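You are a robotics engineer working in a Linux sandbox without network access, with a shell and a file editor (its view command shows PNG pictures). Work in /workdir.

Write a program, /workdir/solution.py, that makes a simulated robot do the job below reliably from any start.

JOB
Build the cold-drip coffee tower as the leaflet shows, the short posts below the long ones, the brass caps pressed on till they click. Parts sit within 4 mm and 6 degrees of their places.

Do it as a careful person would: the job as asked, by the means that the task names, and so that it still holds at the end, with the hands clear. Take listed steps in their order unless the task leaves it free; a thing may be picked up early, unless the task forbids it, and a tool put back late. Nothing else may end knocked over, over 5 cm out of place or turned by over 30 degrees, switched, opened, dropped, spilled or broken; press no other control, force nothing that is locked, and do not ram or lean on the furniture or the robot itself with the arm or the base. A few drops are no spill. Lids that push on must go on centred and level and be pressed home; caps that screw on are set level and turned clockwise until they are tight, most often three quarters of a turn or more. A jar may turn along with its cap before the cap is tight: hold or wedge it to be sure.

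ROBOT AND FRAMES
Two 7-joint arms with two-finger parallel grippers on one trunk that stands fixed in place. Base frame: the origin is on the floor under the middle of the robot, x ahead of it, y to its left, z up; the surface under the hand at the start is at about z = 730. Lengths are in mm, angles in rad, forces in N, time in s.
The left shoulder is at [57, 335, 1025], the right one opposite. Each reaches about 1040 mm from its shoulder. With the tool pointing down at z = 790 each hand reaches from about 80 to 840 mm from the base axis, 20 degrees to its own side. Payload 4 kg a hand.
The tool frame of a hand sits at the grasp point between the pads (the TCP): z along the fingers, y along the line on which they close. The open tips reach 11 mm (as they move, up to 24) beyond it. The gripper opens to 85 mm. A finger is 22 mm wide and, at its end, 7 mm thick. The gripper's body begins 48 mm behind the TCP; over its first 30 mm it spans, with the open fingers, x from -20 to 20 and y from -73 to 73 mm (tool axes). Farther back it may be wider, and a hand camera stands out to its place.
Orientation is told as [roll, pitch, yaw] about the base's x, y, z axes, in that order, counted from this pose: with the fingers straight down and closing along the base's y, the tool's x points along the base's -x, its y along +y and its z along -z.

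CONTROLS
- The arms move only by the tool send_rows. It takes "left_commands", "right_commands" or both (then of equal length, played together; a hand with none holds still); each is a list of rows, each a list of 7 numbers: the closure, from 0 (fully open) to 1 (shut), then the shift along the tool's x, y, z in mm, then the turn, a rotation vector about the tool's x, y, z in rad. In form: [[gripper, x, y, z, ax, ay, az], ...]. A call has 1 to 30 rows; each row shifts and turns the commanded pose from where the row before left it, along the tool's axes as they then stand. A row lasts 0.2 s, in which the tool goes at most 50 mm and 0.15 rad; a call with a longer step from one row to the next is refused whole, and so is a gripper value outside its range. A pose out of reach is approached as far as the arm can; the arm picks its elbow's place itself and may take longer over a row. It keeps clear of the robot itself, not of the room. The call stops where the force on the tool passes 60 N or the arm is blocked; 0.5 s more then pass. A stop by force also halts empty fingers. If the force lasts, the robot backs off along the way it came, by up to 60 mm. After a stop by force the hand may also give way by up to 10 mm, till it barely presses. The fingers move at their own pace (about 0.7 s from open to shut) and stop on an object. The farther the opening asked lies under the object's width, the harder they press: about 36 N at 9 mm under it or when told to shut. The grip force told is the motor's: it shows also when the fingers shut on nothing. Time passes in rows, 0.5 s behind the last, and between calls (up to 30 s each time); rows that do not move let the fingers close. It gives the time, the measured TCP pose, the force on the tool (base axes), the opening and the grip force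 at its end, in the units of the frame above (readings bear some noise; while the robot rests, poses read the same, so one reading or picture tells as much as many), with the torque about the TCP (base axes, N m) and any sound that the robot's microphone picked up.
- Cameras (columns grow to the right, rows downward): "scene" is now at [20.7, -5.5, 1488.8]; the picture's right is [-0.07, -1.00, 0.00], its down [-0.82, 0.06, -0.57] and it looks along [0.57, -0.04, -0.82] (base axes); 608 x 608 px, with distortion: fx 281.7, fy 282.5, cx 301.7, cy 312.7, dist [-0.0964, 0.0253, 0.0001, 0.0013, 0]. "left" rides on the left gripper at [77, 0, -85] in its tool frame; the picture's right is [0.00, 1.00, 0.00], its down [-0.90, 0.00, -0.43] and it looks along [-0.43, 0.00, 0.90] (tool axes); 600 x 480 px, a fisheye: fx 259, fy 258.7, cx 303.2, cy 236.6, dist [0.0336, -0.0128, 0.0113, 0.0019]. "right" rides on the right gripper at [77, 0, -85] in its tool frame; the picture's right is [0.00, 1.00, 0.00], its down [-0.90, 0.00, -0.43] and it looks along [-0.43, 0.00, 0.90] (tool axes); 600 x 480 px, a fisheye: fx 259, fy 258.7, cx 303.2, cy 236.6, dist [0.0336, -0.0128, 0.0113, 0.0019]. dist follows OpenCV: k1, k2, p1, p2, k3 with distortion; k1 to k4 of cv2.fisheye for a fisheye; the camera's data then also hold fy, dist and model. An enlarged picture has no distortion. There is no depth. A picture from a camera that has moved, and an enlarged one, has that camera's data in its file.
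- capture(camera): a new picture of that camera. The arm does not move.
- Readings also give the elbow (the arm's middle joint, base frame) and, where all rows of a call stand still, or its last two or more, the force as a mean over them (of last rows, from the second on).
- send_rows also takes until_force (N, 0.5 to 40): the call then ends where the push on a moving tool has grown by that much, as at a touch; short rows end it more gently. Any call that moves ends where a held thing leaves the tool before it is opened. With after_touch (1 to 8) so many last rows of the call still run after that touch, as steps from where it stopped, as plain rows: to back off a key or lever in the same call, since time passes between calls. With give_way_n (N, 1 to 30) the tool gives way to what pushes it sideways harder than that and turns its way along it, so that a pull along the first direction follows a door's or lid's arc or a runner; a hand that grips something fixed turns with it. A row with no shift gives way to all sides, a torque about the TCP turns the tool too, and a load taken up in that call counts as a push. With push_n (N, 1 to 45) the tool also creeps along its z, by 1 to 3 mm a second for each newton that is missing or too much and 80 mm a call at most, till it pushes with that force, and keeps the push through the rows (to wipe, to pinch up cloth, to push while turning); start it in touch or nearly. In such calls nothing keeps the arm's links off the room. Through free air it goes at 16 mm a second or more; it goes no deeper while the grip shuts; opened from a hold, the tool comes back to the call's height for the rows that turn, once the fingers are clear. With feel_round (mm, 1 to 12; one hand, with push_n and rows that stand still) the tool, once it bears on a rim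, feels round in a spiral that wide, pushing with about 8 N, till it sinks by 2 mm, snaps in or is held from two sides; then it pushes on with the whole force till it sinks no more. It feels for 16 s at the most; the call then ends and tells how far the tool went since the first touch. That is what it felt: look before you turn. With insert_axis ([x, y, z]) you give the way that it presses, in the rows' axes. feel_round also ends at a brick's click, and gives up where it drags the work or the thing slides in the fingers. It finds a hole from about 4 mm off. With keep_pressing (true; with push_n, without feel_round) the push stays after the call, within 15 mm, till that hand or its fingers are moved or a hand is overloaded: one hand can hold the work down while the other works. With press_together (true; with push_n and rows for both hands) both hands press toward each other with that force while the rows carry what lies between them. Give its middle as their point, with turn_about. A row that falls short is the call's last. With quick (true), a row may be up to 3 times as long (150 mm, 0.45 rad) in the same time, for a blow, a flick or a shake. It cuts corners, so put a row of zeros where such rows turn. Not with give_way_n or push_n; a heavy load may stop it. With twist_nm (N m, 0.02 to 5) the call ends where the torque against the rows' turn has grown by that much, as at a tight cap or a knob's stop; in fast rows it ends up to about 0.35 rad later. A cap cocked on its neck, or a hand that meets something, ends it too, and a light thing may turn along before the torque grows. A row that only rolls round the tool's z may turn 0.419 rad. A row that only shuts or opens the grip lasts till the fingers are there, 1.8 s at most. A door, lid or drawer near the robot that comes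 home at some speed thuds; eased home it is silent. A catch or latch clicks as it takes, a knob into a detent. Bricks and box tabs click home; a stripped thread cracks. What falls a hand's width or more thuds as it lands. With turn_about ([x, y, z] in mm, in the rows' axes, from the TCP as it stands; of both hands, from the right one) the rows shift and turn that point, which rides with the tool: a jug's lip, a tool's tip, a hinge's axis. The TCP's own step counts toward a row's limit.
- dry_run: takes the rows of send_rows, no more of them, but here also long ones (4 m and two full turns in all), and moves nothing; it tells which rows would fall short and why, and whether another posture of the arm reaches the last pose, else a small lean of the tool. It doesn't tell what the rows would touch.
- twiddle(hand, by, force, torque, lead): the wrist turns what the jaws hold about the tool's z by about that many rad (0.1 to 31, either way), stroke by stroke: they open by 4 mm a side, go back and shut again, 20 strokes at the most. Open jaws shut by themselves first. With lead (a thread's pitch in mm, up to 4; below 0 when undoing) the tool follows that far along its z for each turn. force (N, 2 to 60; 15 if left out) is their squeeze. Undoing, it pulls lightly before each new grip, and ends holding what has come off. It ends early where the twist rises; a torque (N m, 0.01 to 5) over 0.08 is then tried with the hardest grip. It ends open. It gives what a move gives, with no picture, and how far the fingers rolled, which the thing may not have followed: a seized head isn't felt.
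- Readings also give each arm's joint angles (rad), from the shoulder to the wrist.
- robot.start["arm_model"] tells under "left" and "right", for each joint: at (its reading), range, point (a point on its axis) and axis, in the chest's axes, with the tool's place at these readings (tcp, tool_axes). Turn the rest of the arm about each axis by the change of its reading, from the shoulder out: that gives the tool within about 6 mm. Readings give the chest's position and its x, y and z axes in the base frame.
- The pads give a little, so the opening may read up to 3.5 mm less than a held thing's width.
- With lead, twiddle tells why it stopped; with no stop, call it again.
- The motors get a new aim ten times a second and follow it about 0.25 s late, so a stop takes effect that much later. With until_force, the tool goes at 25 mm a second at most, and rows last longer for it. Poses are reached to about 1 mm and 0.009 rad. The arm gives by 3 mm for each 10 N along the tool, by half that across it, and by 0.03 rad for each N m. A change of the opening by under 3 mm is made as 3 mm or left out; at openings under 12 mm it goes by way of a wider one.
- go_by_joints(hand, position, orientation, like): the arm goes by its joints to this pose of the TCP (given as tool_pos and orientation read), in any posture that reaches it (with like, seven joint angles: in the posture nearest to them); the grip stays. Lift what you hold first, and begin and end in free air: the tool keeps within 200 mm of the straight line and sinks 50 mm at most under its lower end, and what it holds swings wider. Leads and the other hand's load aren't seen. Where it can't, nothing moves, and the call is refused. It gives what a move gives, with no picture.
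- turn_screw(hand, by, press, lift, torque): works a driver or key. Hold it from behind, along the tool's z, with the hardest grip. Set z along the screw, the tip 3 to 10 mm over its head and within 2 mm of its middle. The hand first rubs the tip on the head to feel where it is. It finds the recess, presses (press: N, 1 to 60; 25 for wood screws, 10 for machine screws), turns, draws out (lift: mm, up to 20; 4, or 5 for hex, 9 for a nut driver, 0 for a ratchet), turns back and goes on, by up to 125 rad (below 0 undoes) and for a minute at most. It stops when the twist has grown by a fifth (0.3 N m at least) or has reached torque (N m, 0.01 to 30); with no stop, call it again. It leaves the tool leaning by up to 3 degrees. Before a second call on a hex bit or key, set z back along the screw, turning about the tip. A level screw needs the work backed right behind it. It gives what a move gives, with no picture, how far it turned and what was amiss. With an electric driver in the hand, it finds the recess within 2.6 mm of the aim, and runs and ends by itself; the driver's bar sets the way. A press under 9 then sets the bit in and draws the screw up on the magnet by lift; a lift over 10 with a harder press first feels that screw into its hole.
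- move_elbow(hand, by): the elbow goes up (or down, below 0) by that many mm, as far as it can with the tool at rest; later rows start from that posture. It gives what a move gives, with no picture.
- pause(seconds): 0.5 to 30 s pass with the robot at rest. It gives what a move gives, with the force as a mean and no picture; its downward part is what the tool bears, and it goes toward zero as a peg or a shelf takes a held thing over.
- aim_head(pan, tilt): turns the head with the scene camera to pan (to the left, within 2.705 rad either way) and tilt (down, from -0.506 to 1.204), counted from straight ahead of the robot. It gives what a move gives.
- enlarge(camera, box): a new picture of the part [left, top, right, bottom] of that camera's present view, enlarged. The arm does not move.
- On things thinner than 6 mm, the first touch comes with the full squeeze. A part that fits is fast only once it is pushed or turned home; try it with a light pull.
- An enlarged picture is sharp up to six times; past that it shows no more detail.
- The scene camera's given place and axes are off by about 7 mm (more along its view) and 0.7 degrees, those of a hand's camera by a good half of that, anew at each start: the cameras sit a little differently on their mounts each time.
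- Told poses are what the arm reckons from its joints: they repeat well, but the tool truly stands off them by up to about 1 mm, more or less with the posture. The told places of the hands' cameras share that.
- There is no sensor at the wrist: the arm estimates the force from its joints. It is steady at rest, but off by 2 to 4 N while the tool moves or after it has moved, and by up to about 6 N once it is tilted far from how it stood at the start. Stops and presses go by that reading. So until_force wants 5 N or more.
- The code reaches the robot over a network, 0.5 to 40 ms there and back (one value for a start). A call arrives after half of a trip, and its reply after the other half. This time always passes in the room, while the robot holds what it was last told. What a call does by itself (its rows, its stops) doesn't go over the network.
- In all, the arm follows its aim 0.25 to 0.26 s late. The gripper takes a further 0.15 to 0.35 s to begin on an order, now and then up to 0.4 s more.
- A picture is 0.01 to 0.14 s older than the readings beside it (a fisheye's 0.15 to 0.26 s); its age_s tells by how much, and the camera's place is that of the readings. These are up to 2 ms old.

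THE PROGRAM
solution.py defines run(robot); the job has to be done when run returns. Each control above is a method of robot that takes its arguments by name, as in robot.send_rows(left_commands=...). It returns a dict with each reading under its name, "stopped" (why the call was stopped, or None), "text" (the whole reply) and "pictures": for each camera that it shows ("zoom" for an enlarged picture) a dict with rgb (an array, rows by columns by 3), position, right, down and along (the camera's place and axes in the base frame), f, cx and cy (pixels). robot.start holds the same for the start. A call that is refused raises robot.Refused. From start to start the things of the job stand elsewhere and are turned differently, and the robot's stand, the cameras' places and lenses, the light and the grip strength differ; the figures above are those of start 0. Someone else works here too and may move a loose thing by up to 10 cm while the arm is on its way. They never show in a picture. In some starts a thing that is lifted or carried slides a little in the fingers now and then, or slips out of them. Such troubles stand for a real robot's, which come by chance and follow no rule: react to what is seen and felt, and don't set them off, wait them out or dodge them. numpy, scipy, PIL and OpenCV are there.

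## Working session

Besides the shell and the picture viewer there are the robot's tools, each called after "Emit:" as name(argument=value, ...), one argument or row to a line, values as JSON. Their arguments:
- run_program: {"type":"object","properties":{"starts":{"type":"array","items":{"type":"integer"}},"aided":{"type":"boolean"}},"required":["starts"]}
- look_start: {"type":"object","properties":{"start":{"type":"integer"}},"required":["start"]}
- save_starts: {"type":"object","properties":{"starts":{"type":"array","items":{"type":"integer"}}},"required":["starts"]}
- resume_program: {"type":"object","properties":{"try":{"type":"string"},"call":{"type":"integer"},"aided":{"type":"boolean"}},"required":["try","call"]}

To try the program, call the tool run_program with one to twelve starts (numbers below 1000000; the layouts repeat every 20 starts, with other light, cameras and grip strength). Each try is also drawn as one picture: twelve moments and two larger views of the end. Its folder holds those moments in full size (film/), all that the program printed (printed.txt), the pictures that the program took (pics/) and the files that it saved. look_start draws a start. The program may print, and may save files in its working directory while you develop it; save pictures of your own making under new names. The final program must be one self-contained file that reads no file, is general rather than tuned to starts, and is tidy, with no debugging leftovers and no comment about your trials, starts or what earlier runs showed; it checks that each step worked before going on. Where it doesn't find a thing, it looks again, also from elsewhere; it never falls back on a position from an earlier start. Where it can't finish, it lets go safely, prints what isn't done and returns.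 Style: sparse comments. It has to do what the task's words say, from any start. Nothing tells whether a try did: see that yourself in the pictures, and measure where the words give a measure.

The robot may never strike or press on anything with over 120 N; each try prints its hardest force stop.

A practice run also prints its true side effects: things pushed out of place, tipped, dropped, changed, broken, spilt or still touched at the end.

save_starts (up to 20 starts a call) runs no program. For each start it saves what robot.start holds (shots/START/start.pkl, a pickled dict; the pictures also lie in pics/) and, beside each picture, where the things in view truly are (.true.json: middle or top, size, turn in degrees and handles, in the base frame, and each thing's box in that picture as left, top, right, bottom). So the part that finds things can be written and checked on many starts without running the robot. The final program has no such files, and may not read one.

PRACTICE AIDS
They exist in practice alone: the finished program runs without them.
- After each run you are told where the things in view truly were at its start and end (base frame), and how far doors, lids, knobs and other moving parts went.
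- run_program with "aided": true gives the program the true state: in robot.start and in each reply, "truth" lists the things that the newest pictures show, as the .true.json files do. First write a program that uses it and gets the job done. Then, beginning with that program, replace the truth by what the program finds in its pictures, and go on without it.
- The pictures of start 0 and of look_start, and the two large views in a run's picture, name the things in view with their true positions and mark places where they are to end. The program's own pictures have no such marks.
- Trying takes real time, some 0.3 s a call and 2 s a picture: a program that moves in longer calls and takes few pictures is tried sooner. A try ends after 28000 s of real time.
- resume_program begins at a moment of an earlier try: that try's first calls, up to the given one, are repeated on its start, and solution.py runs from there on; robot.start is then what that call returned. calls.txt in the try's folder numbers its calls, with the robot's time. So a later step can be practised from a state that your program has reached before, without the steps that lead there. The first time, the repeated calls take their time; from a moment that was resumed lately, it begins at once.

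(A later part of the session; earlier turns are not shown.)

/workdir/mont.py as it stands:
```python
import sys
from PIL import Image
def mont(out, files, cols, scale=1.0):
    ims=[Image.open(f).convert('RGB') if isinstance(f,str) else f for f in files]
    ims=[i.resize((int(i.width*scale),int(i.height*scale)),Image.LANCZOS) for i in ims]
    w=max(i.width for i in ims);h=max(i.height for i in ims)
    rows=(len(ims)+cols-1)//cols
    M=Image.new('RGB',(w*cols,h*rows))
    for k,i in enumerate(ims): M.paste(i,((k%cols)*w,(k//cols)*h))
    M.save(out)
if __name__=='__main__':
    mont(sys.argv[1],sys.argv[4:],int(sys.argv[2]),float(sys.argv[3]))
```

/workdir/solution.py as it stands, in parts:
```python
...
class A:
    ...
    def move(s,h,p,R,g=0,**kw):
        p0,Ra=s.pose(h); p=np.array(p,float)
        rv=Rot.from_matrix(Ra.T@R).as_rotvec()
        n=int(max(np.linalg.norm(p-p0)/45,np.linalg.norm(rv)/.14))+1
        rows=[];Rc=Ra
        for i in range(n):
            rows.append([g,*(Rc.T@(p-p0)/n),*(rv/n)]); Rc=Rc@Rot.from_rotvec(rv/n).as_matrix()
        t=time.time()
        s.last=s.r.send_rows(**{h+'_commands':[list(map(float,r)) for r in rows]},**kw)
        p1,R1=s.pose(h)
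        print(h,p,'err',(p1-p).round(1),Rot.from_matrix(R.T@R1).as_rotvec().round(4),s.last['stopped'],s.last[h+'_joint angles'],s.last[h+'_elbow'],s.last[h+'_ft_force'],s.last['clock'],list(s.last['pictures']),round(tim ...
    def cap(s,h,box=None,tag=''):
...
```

View /workdir/my/a.png

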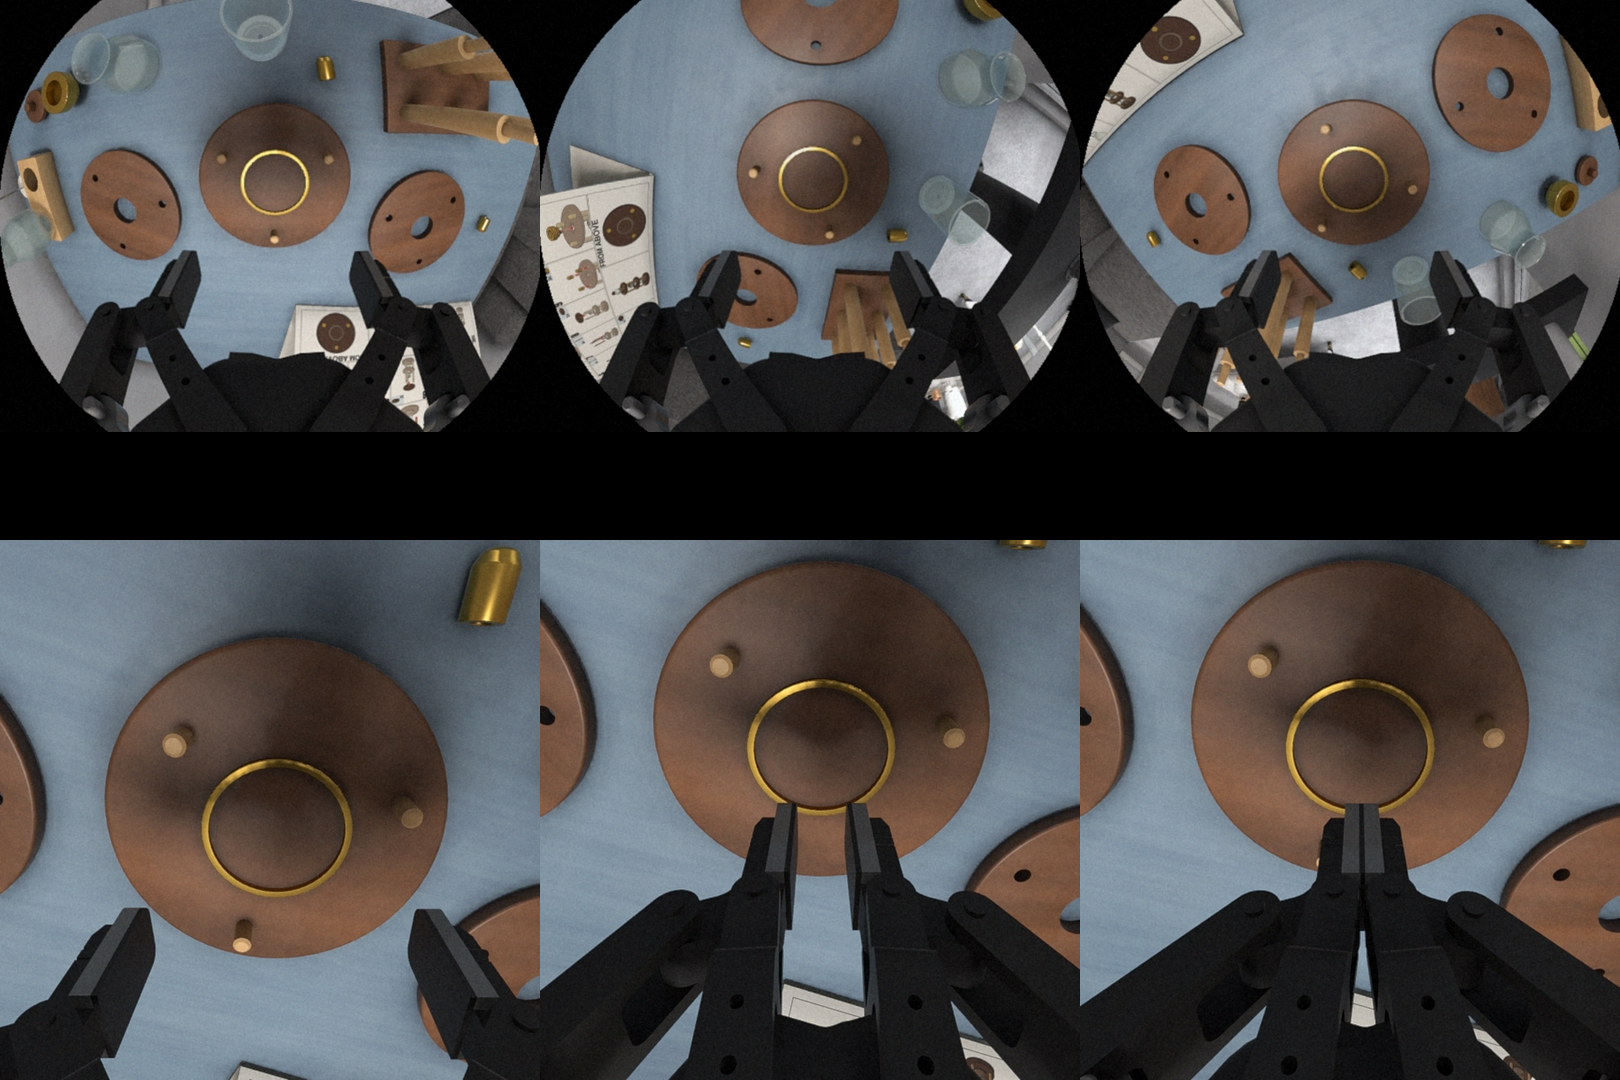

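View /workdir/my/b.png

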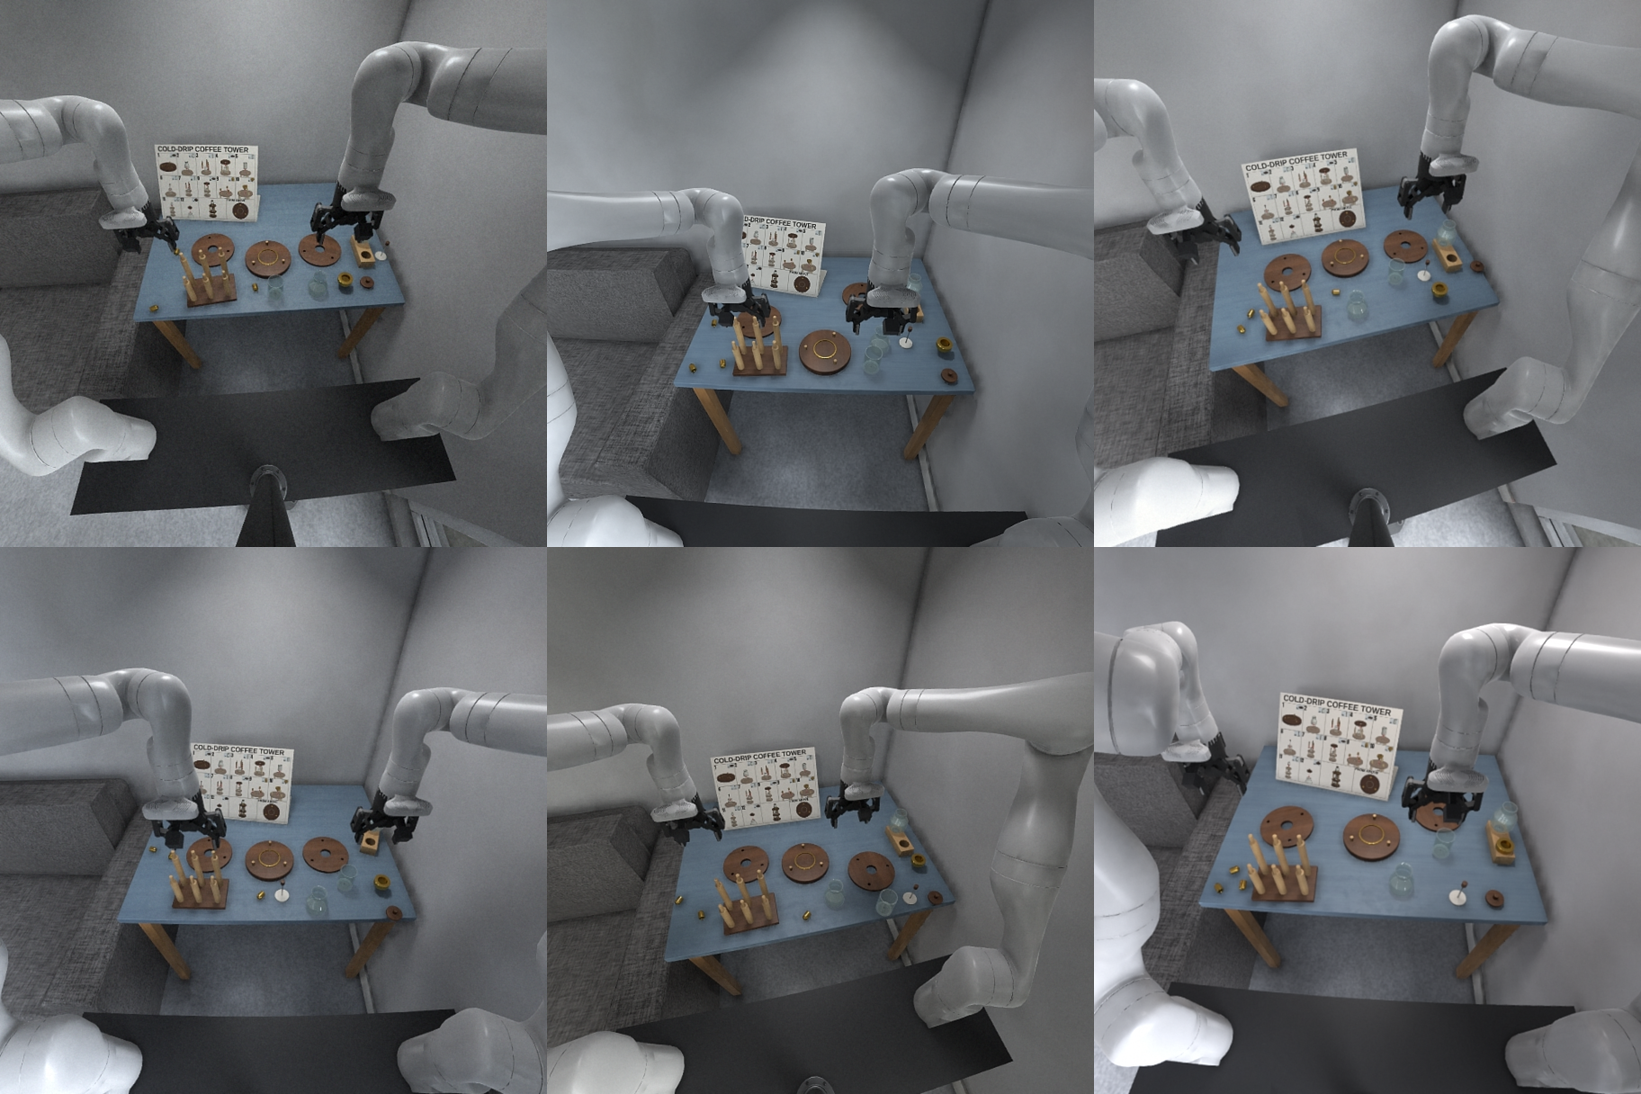

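```bash
cd /workdir
cat > geo.py <<'EOF'
import numpy as np, cv2, pickle, json
def proj(pic,P):
    C=np.array([pic['right'],pic['down'],pic['along']])
    q=(np.asarray(P,float)-pic['position'])@C.T
    x,y,z=q[...,0],q[...,1],q[...,2]
    m=pic.get('model')
    if m=='fisheye':
        r=np.hypot(x,y)+1e-9; t=np.arctan2(r,z); k=pic['dist']
        s=t*(1+k[0]*t**2+k[1]*t**4+k[2]*t**6+k[3]*t**8)/r; x,y=x*s,y*s
    else:
        x,y=x/z,y/z
        if m:
            k1,k2,p1,p2,k3=pic['dist']; r=x*x+y*y; s=1+k1*r+k2*r*r+k3*r**3
            x,y=x*s+2*p1*x*y+p2*(r+2*x*x),y*s+p1*(r+2*y*y)+2*p2*x*y
    return np.stack([pic['f']*x+pic['cx'],pic.get('fy',pic['f'])*y+pic['cy']],-1)
def top(pic,z=730,x=(150,1350),y=(750,-750),res=2):
    X,Y=np.meshgrid(np.arange(x[1],x[0],-res),np.arange(y[0],y[1],-res),indexing='ij')
    uv=proj(pic,np.stack([X,Y,np.full(X.shape,z)],-1)).astype(np.float32)
    return cv2.remap(pic['rgb'],uv[...,0],uv[...,1],cv2.INTER_LINEAR)
def start(s): return pickle.load(open(f'/workdir/shots/{s}/start.pkl','rb'))
EOF
python3 - <<'EOF'
from geo import *
from mont import mont
from PIL import Image
ims=[]
for s,z in((0,730),(0,0),(10,730),(18,730)):
    im=top(start(s)['pictures']['scene'],z).copy()
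    for y in range(-700,701,100):
        cv2.line(im,((750-y)//2,0),((750-y)//2,600),(255,255,0),1) if y in(-500,-600,500,0) else None; cv2.putText(im,str(y),((750-y)//2,12),0,.35,(255,0,0))
    for x in range(200,1301,100): cv2.putText(im,'-'+str(x),(0,(1350-x)//2+3),0,.35,(255,0,0))
    ims.append(Image.fromarray(im))
mont('my/a.png',ims,2)
for s in(0,1,5):
  for h in('left','right'):
    m=start(s)['arm_model'][h]
    # undo to zero configuration
    from scipy.spatial.transform import Rotation as Rot
    P=np.array(m['point']+[m['tcp']]);A=np.array(m['axis']);T=np.array(m['tool_axes'])
    for i in range(6,-1,-1):
        R=Rot.from_rotvec(-m['at'][i]*A[i]/np.linalg.norm(A[i])).as_matrix()
        P[i+1:]=(P[i+1:]-P[i])@R.T+P[i];A[i+1:]=A[i+1:]@R.T;T=T@R.T
    if s<1: print(h,P.round(1).tolist(),A.round(3).tolist(),T.round(3).tolist())
    else: print(P[-1].round(1))
EOF
```

```text
left [[60.0, 330.0, -128.4], [60.0, 335.4, 0.0], [60.0, 341.8, 210.3], [60.0, 335.4, 420.8], [60.0, 329.0, 629.2], [60.1, 328.7, 735.1], [60.1, 328.6, 902.5], [60.2, 328.6, 1044.6]] [[0.0, 0.0, -1.0], [-0.0, 1.0, 0.0], [-0.0, -0.0, 1.0], [-0.0, 1.0, 0.0], [0.0, -0.0, 1.0], [0.0, 1.0, 0.0], [-0.0, 0.0, 1.0]] [[-1.0, -0.0, -0.0], [0.0, -1.0, 0.0], [-0.0, 0.0, 1.0]]
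right [[60.0, -330.0, -128.4], [60.0, -335.4, 0.0], [60.1, -341.8, 210.4], [60.1, -335.3, 420.8], [60.2, -329.0, 629.2], [60.2, -328.8, 735.1], [60.2, -328.6, 902.6], [60.2, -328.6, 1044.6]] [[0.0, 0.0, 1.0], [-0.0, 1.0, 0.0], [-0.0, 0.0, -1.0], [0.0, 1.0, 0.0], [-0.0, 0.0, -1.0], [0.0, 1.0, 0.0], [-0.0, 0.0, -1.0]] [[-1.0, 0.0, 0.0], [-0.0, -1.0, -0.0], [0.0, -0.0, 1.0]]
[  60.1  328.6 1044.7]
[  60.  -328.7 1044.6]
[  60.1  328.7 1044.6]
[  60.2 -328.7 1044.6]
```

View /workdir/my/a.png

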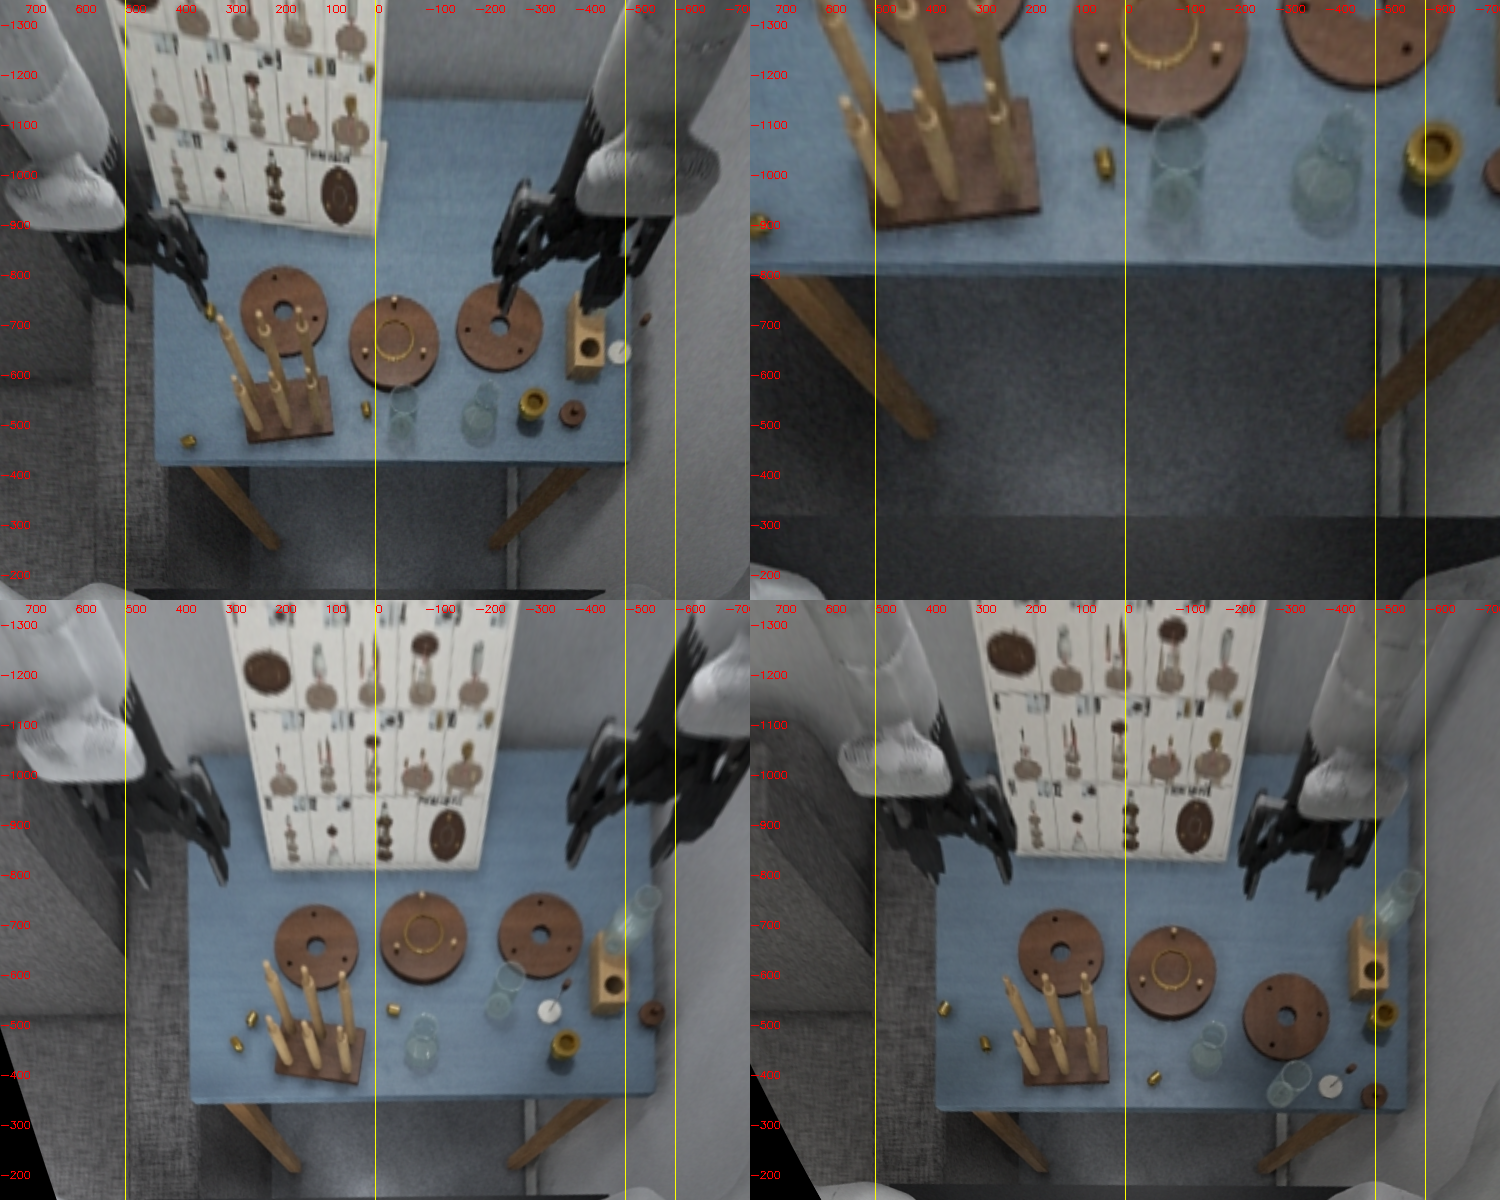

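```bash
cd /workdir; cat > kin.py <<'EOF'
import numpy as np
from scipy.spatial.transform import Rotation as Rot
R0=np.diag([-1.,1,-1])
def rz(a): c,s=np.cos(a),np.sin(a); return np.array([[c,-s,0],[s,c,0],[0,0,1]])
def ry(a): c,s=np.cos(a),np.sin(a); return np.array([[c,0,s],[0,1,0],[-s,0,c]])
def fk(s,q):
    offs=[(60,s*330,896.4),(0,s*5.4,128.4),(0,s*6.4,210.4),(0,-s*6.4,210.4),(0,-s*6.4,208.4),(0,-s*.3,105.9),(0,0,167.5)]
    R=np.eye(3);p=np.zeros(3);P=[];A=[]
    for i in range(7):
        p=p+R@offs[i];P.append(p)
        if i%2: A.append(R[:,1]);R=R@ry(q[i])
        else:
            k=-s if i==0 else s
            A.append(k*R[:,2]);R=R@rz(k*q[i])
    p=p+R@[0,0,142.05]
    P=np.array(P);A=np.array(A)
    J=np.vstack([np.cross(A,p-P).T/1000,A.T])
    return p,R@np.diag([-1.,-1,1]),J,P
EOF
python3 - <<'EOF'
from kin import *
L=[[-0.513, 0.51, -1.049, 1.592, 0.454, 1.307, 2.539],[0.459, 1.168, -0.7, 0.424, 0.637, 1.642, 2.414],[0.471, 1.154, -0.592, 0.419, 0.536, 1.63, 1.543],[0.485, 1.141, -0.478, 0.428, 0.429, 1.614, 0.66],[0.51, 1.131, -0.358, 0.435, 0.326, 1.602, -0.211],[0.0, 0.925, -0.798, 1.218, 0.386, 0.922, 0.681]]
Rr=[[-0.515, 0.391, -1.243, 1.56, 0.372, 1.457, 2.395],[-1.457, 0.365, -1.775, 1.702, 0.375, 1.517, 2.794]]
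for s,Q in((1,L),(-1,Rr)):
  for a,b in zip(Q,Q[1:]):
    q=np.array(a);p0,Ra,_,_=fk(s,a);p1,Rb,_,Pb=fk(s,b)
    rv=Rot.from_matrix(Ra.T@Rb).as_rotvec()
    for t in np.linspace(0,1,200).tolist()+[1]*5:
        p,R,J,P=fk(s,q)
        e=np.r_[(p0+t*(p1-p0)-p)/1000,Rot.from_matrix(Ra@Rot.from_rotvec(rv*t).as_matrix()@R.T).as_rotvec()]
        q=q+np.linalg.pinv(J)@e
    print(p1.round(1),q.round(3),b,P[3].round(),Pb[3].round())
EOF
```

```text
[638.4 -46.2 909.1] [ 0.451  1.177 -0.767  0.423  0.699  1.651  2.402] [0.459, 1.168, -0.7, 0.424, 0.637, 1.642, 2.414] [ 411.  168. 1190.] [ 409.  165. 1194.]
[640.8 -45.2 911.3] [ 0.468  1.156 -0.611  0.419  0.554  1.632  1.539] [0.471, 1.154, -0.592, 0.419, 0.536, 1.63, 1.543] [ 405.  163. 1198.] [ 405.  162. 1198.]
[640.6 -44.7 909.8] [ 0.482  1.143 -0.497  0.428  0.447  1.616  0.656] [0.485, 1.141, -0.478, 0.428, 0.429, 1.614, 0.66] [ 401.  159. 1202.] [ 400.  158. 1203.]
[639.  -46.3 907.6] [ 0.507  1.132 -0.374  0.435  0.341  1.603 -0.215] [0.51, 1.131, -0.358, 0.435, 0.326, 1.602, -0.211] [ 395.  151. 1206.] [ 394.  150. 1206.]
[628.3   4.1 901.2] [ 0.013  0.913 -0.762  1.219  0.346  0.915  0.706] [0.0, 0.925, -0.798, 1.218, 0.386, 0.922, 0.681] [ 390.  333. 1286.] [ 393.  337. 1282.]
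[ 358.9 -365.8 1097. ] [-1.526  0.27  -1.719  1.702  0.285  1.478  2.922] [-1.457, 0.365, -1.775, 1.702, 0.375, 1.517, 2.794] [  52. -437. 1432.] [  63. -475. 1420.]
```

```bash
cd /workdir; cat >> kin.py <<'EOF'
def aim(h,lean=0,flip=0): return rz(h)@ry(-lean)@R0@rz(np.pi*flip)
def ik(s,p,R,psi,br=1):
    S=np.array([59,s*335,1024.8]);W=p-309.55*R[:,2];D=W-S;d=np.linalg.norm(D);a,b=420.8,314.3
    q4=np.arccos((d*d-a*a-b*b)/2/a/b);u=D/d;v=np.array([0,0,1])-u[2]*u;v/=np.linalg.norm(v);w=s*np.cross(v,u)
    al=(a*a-b*b+d*d)/2/d;E=S+al*u+np.sqrt(a*a-al*al)*(np.cos(psi)*v+np.sin(psi)*w)
    e=(E-S)/a;q2=np.arccos(e[2]);f1=np.arctan2(e[1],e[0]);R2=rz(f1)@ry(q2);f=R2.T@(W-E);f3=np.arctan2(f[1],f[0])
    M=(R2@rz(f3)@ry(q4)).T@R@np.diag([-1.,-1,1])
    return np.array([-s*f1,q2,s*f3,q4,s*np.arctan2(br*M[1,2],br*M[0,2]),br*np.arccos(M[2,2]),s*np.arctan2(br*M[2,1],-br*M[2,0])])
EOF
cat kin.py - > solution.py <<'EOF'
import pickle,time
class A:
    def __init__(s,robot): s.r=robot; s.last=robot.start; s.log=[]
    def pose(s,h):
        return np.array(s.last[h+'_tool_pos']), Rot.from_euler('xyz',s.last[h+'_orientation']).as_matrix()@R0
    def go(s,h,p,R,psi):
        p=np.array(p,float);q=ik(1 if h=='left' else -1,p,R,psi);t=time.time()
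        try: s.last=s.r.go_by_joints(hand=h,position=p.tolist(),orientation=Rot.from_matrix(R@R0).as_euler('xyz').tolist(),like=q.tolist())
        except s.r.Refused as e: print('REFUSED',e)
        p1,R1=s.pose(h)
        print(h,p,'err',(p1-p).round(1),Rot.from_matrix(R.T@R1).as_rotvec().round(3),s.last['stopped'],q.round(2),(s.last[h+'_joint angles']-q).round(2),s.last[h+'_ft_force'],s.last['clock'],round(time.time()-t,1))
    def cap(s,h,box=None,tag=''):
        r=s.r.capture(camera=h) if box is None else s.r.enlarge(camera=h,box=box)
        pic=list(r['pictures'].values())[0]
        s.log.append(dict(cam=h,box=box,tag=tag,pic=pic,read={k:v for k,v in s.last.items() if k!='pictures'},truth=r.get('truth')))
        return pic
    def zoom(s,h,pic,P,w):
        u,v=proj(pic,P); 
        try: s.cap(h,[int(u-w),int(v-w),int(u+w),int(v+w)])
        except s.r.Refused as e: print('REFUSED',e)
def run(robot):
    a=A(robot)
    a.go('right',[600,-330,1100],aim(0,.3),0.1)
    print(a.last['text'][-400:])
    a.go('left',[420,-30,950],aim(-.6,.8),.2)
    a.go('left',[400,-30,815],aim(-.6,.8),.2)
    pic=a.cap('left')
    for P,w in(([480,-60,775],75),([494,-209,773],50),([506,-307,754],40),([505,15,739],40),([640,-45,749],70),([491,100,808],95)): a.zoom('left',pic,P,w)
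    a.go('left',[400,-280,815],aim(-.7,.8),.2)
    pic=a.cap('left')
    for P,w in(([494,-209,773],70),([506,-307,754],45),([507,-396,745],40),([631,-492,772],40),([687,-415,800],50)): a.zoom('left',pic,P,w)
    for i in range(4):
        a.last=robot.send_rows(left_commands=[[0,0,0,-.5,0,0,0]]);print(a.pose('left')[0],a.last['left_orientation'],a.last['left_ft_force'])
        a.last=robot.pause(seconds=1);print('  ',a.pose('left')[0],a.last['left_orientation'],a.last['left_ft_force'])
    a.go('left',[400,-30,1000],aim(-.6,.8),.2)
    a.go('left',[520,50,1130],aim(-1.3,1.1),.2)
    a.go('right',[560,-250,1000],aim(0,0),0.1)
    pic=a.cap('left'); a.zoom('left',pic,[560,-250,1080],90)
    a.last=robot.send_rows(right_commands=[[1,0,0,0,0,0,0]]); a.zoom('left',pic,[560,-250,1080],90)
    a.go('right',[560,-250,1000],aim(-1.57,0),0.1); a.zoom('left',pic,[560,-250,1080],90)
    a.last=robot.send_rows(right_commands=[[0,0,0,0,0,0,0]]); a.zoom('left',pic,[560,-250,1080],90)
    pickle.dump(a.log,open('log.pkl','wb'))
EOF
sed -n '2,16p' geo.py | head -14 >> solution.py; tail -3 solution.py; python3 -c "
from kin import *
for s,p,R,ps in [(-1,[600,-330,1100],aim(0,.3),0.1),(1,[420,-30,950],aim(-.6,.8),.2),(1,[400,-30,815],aim(-.6,.8),.2),(1,[400,-280,815],aim(-.7,.8),.2),(1,[520,50,1130],aim(-1.3,1.1),.2),(-1,[560,-250,1000],aim(0,0),0.1),(-1,[560,-250,1000],aim(-1.57,0),0.1)]:
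    q=ik(s,np.array(p),R,ps);print(q.round(2),fk(s,q)[0].round(),np.abs(fk(s,q)[1]-R).max().round(3))
"
```

```text
            k1,k2,p1,p2,k3=pic['dist']; r=x*x+y*y; s=1+k1*r+k2*r*r+k3*r**3
            x,y=x*s+2*p1*x*y+p2*(r+2*x*x),y*s+p1*(r+2*y*y)+2*p2*x*y
    return np.stack([pic['f']*x+pic['cx'],pic.get('fy',pic['f'])*y+pic['cy']],-1)
[-0.15  0.34 -0.24  1.33  0.1   1.19  3.05] [ 598. -324. 1101.] 0.0
[ 0.48  0.34 -0.57  2.25  2.    0.47  0.94] [416. -31. 952.] 0.0
[ 0.76  0.73 -0.3   2.39  2.57  0.85  0.27] [399. -33. 817.] 0.0
[ 1.06  0.9  -0.26  1.66  1.91  0.55  0.95] [ 399. -283.  817.] 0.0
[-0.39  0.32 -0.57  1.82 -1.15  0.91 -1.26] [ 515.   43. 1132.] 0.0
[ 0.06  0.51 -0.18  1.33  0.09  1.31  2.9 ] [ 559. -244. 1001.] 0.0
[ 0.06  0.51 -0.18  1.33  0.09  1.31  1.33] [ 559. -244. 1001.] 0.0
```

```bash
cd /workdir; sed -i 's/aim(0,.3),0.1/aim(-.3,.3),0.1/' solution.py
```

```text
(no output)
```

Emit:
run_program(
  starts=[0],
  aided=true,
)

```text
start 0: the program ran to its end; ended at 44 s after 36 calls; force stops 0; side effects: none; picture: runs/004_start0/film.png
truly, at the start (base frame, mm): tower base middle [640.0, -45.0, 749.0], turned -90.0 degrees; glass carafe middle [494.0, -209.0, 773.0], turned -103.0 degrees; short post middle [478.0, 220.0, 808.0], turned -84.0 degrees; short post middle [484.0, 160.0, 808.0], turned -84.0 degrees; short post middle [491.0, 100.0, 808.0], turned -84.0 degrees; round shelf middle [705.0, 170.0, 736.0], turned -75.0 degrees; long post middle [537.0, 226.0, 828.0], turned -84.0 degrees; long post middle [544.0, 166.0, 828.0], turned -84.0 degrees; long post middle [551.0, 107.0, 828.0], turned -84.0 degrees; round shelf middle [678.0, -253.0, 736.0], turned -112.0 degrees; glass cylinder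 middle [480.0, -60.0, 775.0], turned 80.0 degrees; coffee filter middle [631.0, -492.0, 772.0], turned -9.0 degrees; drip valve middle [506.0, -307.0, 754.0], turned -166.0 degrees; water flask middle [687.0, -415.0, 811.0], turned -90.0 degrees; flask stopper middle [507.0, -396.0, 745.0], turned 8.0 degrees; brass cap middle [704.0, 313.0, 739.0], turned 169.0 degrees
truly, at the end (base frame, mm): tower base middle [640.0, -45.0, 749.0], turned -90.0 degrees; glass carafe middle [494.0, -209.0, 773.0], turned -103.0 degrees; short post middle [478.0, 220.0, 808.0], turned -84.0 degrees; short post middle [484.0, 160.0, 808.0], turned -84.0 degrees; short post middle [491.0, 100.0, 808.0], turned -84.0 degrees; round shelf middle [705.0, 170.0, 736.0], turned -75.0 degrees; long post middle [537.0, 226.0, 828.0], turned -84.0 degrees; long post middle [544.0, 166.0, 828.0], turned -84.0 degrees; long post middle [551.0, 107.0, 828.0], turned -84.0 degrees; round shelf middle [678.0, -253.0, 736.0], turned -112.0 degrees; glass cylinder middle [480.0, -61.0, 775.0], turned 82.0 degrees; coffee filter middle [631.0, -492.0, 772.0], turned -9.0 degrees; drip valve middle [506.0, -307.0, 754.0], turned -166.0 degrees; water flask middle [687.0, -415.0, 811.0], turned -90.0 degrees; flask stopper middle [507.0, -396.0, 745.0], turned 8.0 degrees; brass cap middle [704.0, 313.0, 739.0], turned 169.0 degrees
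right [ 600. -330. 1100.] err [-0.2  0.1  0.1] [-0.002  0.007  0.   ] None [-0.08  0.35 -0.23  1.31  0.21  1.22  2.67] [-0.02  0.01 -0.01 -0.01 -0.    0.01  0.01] [0.6, -0.3, -1.4] 3.3 1.8

right_orientation: [0.002, -0.293, -0.3]
right_ft_force: [0.6, -0.3, -1.4]
right_wrist_torque: [-0.06, 0.19, -0.04]
right_finger_gap: 85.2
right_grasp_force: 0.0
right_joint angles: [-0.105, 0.356, -0.241, 1.3, 0.211, 1.229, 2.686]
right_elbow: [204.0, -351.0, 1420.1]
chest position: [-0.0, 0.1, 1024.8]
chest axes: [[1.0, 0.0, 0.0], [0.0, 1.0, 0.0], [0.0, 0.0, 1.0]]
head pan, tilt: [-0.072, 0.96]
left [420. -30. 950.] err [-0.5  0.2  0.3] [-0.     0.001  0.003] None [ 0.48  0.34 -0.57  2.25  2.    0.47  0.94] [-0.02  0.01 -0.   -0.    0.01 -0.    0.  ] [0.9, 0.2, 1.7] 8.6 2.8
left [400. -30. 815.] err [ 0.1  0.2 -0.3] [-0.004 -0.001  0.001] None [ 0.76  0.73 -0.3   2.39  2.57  0.85  0.27] [-0.03  0.02 -0.03  0.   -0.01  0.03  0.02] [1.2, 0.0, 2.7] 11.1 1.7
REFUSED 649 is not a number from 0 to 600
left [ 400. -280.  815.] err [ 0.2 -0.4 -0.1] [-0.001  0.003  0.002] None [ 1.06  0.9  -0.26  1.66  1.91  0.55  0.95] [-0.01  0.   -0.01  0.01  0.01  0.01 -0.01] [0.7, 1.0, 0.6] 13.8 1.6
[ 399.4 -280.   815. ] [0.003, -0.799, -0.703] [1.2, 0.7, 0.8]
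   [ 399.6 -280.   815.1] [0.003, -0.799, -0.703] [1.1, 0.7, 1.0]
[ 399.6 -279.2  816.3] [0.003, -0.799, -0.703] [0.2, 0.1, 0.2]
   [ 399.6 -279.1  816. ] [0.003, -0.799, -0.703] [0.2, 0.1, 0.2]
[ 399.6 -279.2  816.1] [0.003, -0.799, -0.703] [0.3, 0.0, 0.2]
   [ 399.6 -279.2  816.1] [0.003, -0.799, -0.703] [0.1, 0.2, 0.2]
[ 399.6 -279.2  816.1] [0.003, -0.799, -0.703] [0.2, 0.1, 0.3]
   [ 399.6 -279.2  816.1] [0.003, -0.799, -0.703] [0.2, 0.1, 0.2]
left [ 400.  -30. 1000.] err [-0.6  0.   0. ] [ 0.001 -0.003 -0.002] None [ 0.27  0.22 -0.84  2.21  1.57  0.47  1.33] [ 0.01  0.01  0.03 -0.01  0.03 -0.01 -0.01] [1.1, -1.2, 0.4] 25.4 1.6
left [ 520.   50. 1130.] err [-0.1  0.2 -0.3] [-0.001  0.001 -0.001] None [-0.39  0.32 -0.57  1.82 -1.15  0.91 -1.26] [ 0.01  0.01  0.03 -0.01 -0.    0.02  0.01] [1.2, 0.8, -0.4] 34.8 5.2
right [ 560. -250. 1000.] err [-0.2  0.3 -0.2] [ 0.    -0.002  0.004] None [ 0.06  0.51 -0.18  1.33  0.09  1.31  2.9 ] [-0.03  0.   -0.03  0.    0.02 -0.01 -0.01] [0.6, 0.6, -0.5] 36.1 0.9
right [ 560. -250. 1000.] err [0.2 0.5 0. ] [ 0.002 -0.    -0.001] None [ 0.06  0.51 -0.18  1.33  0.09  1.31  1.33] [-0.01  0.    0.01 -0.   -0.   -0.    0.02] [0.2, 1.0, -0.3] 42.9 3.6
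```

```bash
cd /workdir; D=$(ls -d runs/* | tail -1); echo $D; cut -c1-300 $D/printed.txt; ls $D/pics | grep png | tr '\n' ' '
```

```text
runs/004_start0
right [ 600. -330. 1100.] err [-0.2  0.1  0.1] [-0.002  0.007  0.   ] None [-0.08  0.35 -0.23  1.31  0.21  1.22  2.67] [-0.02  0.01 -0.01 -0.01 -0.    0.01  0.01] [0.6, -0.3, -1.4] 3.3 1.8

right_orientation: [0.002, -0.293, -0.3]
right_ft_force: [0.6, -0.3, -1.4]
right_wrist_torque: [-0.06, 0.19, -0.04]
right_finger_gap: 85.2
right_grasp_force: 0.0
right_joint angles: [-0.105, 0.356, -0.241, 1.3, 0.211, 1.229, 2.686]
right_elbow: [204.0, -351.0, 1420.1]
chest position: [-0.0, 0.1, 1024.8]
chest axes: [[1.0, 0.0, 0.0], [0.0, 1.0, 0.0], [0.0, 0.0, 1.0]]
head pan, tilt: [-0.072, 0.96]
left [420. -30. 950.] err [-0.5  0.2  0.3] [-0.     0.001  0.003] None [ 0.48  0.34 -0.57  2.25  2.    0.47  0.94] [-0.02  0.01 -0.   -0.    0.01 -0.    0.  ] [0.9, 0.2, 1.7] 8.6 2.8
left [400. -30. 815.] err [ 0.1  0.2 -0.3] [-0.004 -0.001  0.001] None [ 0.76  0.73 -0.3   2.39  2.57  0.85  0.27] [-0.03  0.02 -0.03  0.   -0.01  0.03  0.02] [1.2, 0.0, 2.7] 11.1 1.7
REFUSED 649 is not a number from 0 to 600
left [ 400. -280.  815.] err [ 0.2 -0.4 -0.1] [-0.001  0.003  0.002] None [ 1.06  0.9  -0.26  1.66  1.91  0.55  0.95] [-0.01  0.   -0.01  0.01  0.01  0.01 -0.01] [0.7, 1.0, 0.6] 13.8 1.6
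[ 399.4 -280.   815. ] [0.003, -0.799, -0.703] [1.2, 0.7, 0.8]
   [ 399.6 -280.   815.1] [0.003, -0.799, -0.703] [1.1, 0.7, 1.0]
[ 399.6 -279.2  816.3] [0.003, -0.799, -0.703] [0.2, 0.1, 0.2]
   [ 399.6 -279.1  816. ] [0.003, -0.799, -0.703] [0.2, 0.1, 0.2]
[ 399.6 -279.2  816.1] [0.003, -0.799, -0.703] [0.3, 0.0, 0.2]
   [ 399.6 -279.2  816.1] [0.003, -0.799, -0.703] [0.1, 0.2, 0.2]
[ 399.6 -279.2  816.1] [0.003, -0.799, -0.703] [0.2, 0.1, 0.3]
   [ 399.6 -279.2  816.1] [0.003, -0.799, -0.703] [0.2, 0.1, 0.2]
left [ 400.  -30. 1000.] err [-0.6  0.   0. ] [ 0.001 -0.003 -0.002] None [ 0.27  0.22 -0.84  2.21  1.57  0.47  1.33] [ 0.01  0.01  0.03 -0.01  0.03 -0.01 -0.01] [1.1, -1.2, 0.4] 25.4 1.6
left [ 520.   50. 1130.] err [-0.1  0.2 -0.3] [-0.001  0.001 -0.001] None [-0.39  0.32 -0.57  1.82 -1.15  0.91 -1.26] [ 0.01  0.01  0.03 -0.01 -0.    0.02  0.01] [1.2, 0.8, -0.4] 34.8 5.2
right [ 560. -250. 1000.] err [-0.2  0.3 -0.2] [ 0.    -0.002  0.004] None [ 0.06  0.51 -0.18  1.33  0.09  1.31  2.9 ] [-0.03  0.   -0.03  0.    0.02 -0.01 -0.01] [0.6, 0.6, -0.5] 36.1 0.9
right [ 560. -250. 1000.] err [0.2 0.5 0. ] [ 0.002 -0.    -0.001] None [ 0.06  0.51 -0.18  1.33  0.09  1.31  1.33] [-0.01  0.    0.01 -0.   -0.   -0.    0.02] [0.2, 1.0, -0.3] 42.9 3.6
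000_left.png 000_right.png 000_scene.png 005_left.png 006_zoom.png 007_zoom.png 008_zoom.png 009_zoom.png 010_zoom.png 013_left.png 014_zoom.png 015_zoom.png 016_zoom.png 017_zoom.png 018_zoom.png 033_left.png 034_zoom.png 036_zoom.png 039_zoom.png 041_zoom.png 
```

```bash
cd /workdir; P=runs/004_start0/pics; python3 mont.py my/a.png 3 1 $P/{006,009,014,015,016,018}_zoom.png; python3 mont.py my/b.png 3 0.9 $P/{034,039,041}_zoom.png
```

```text
(no output)
```

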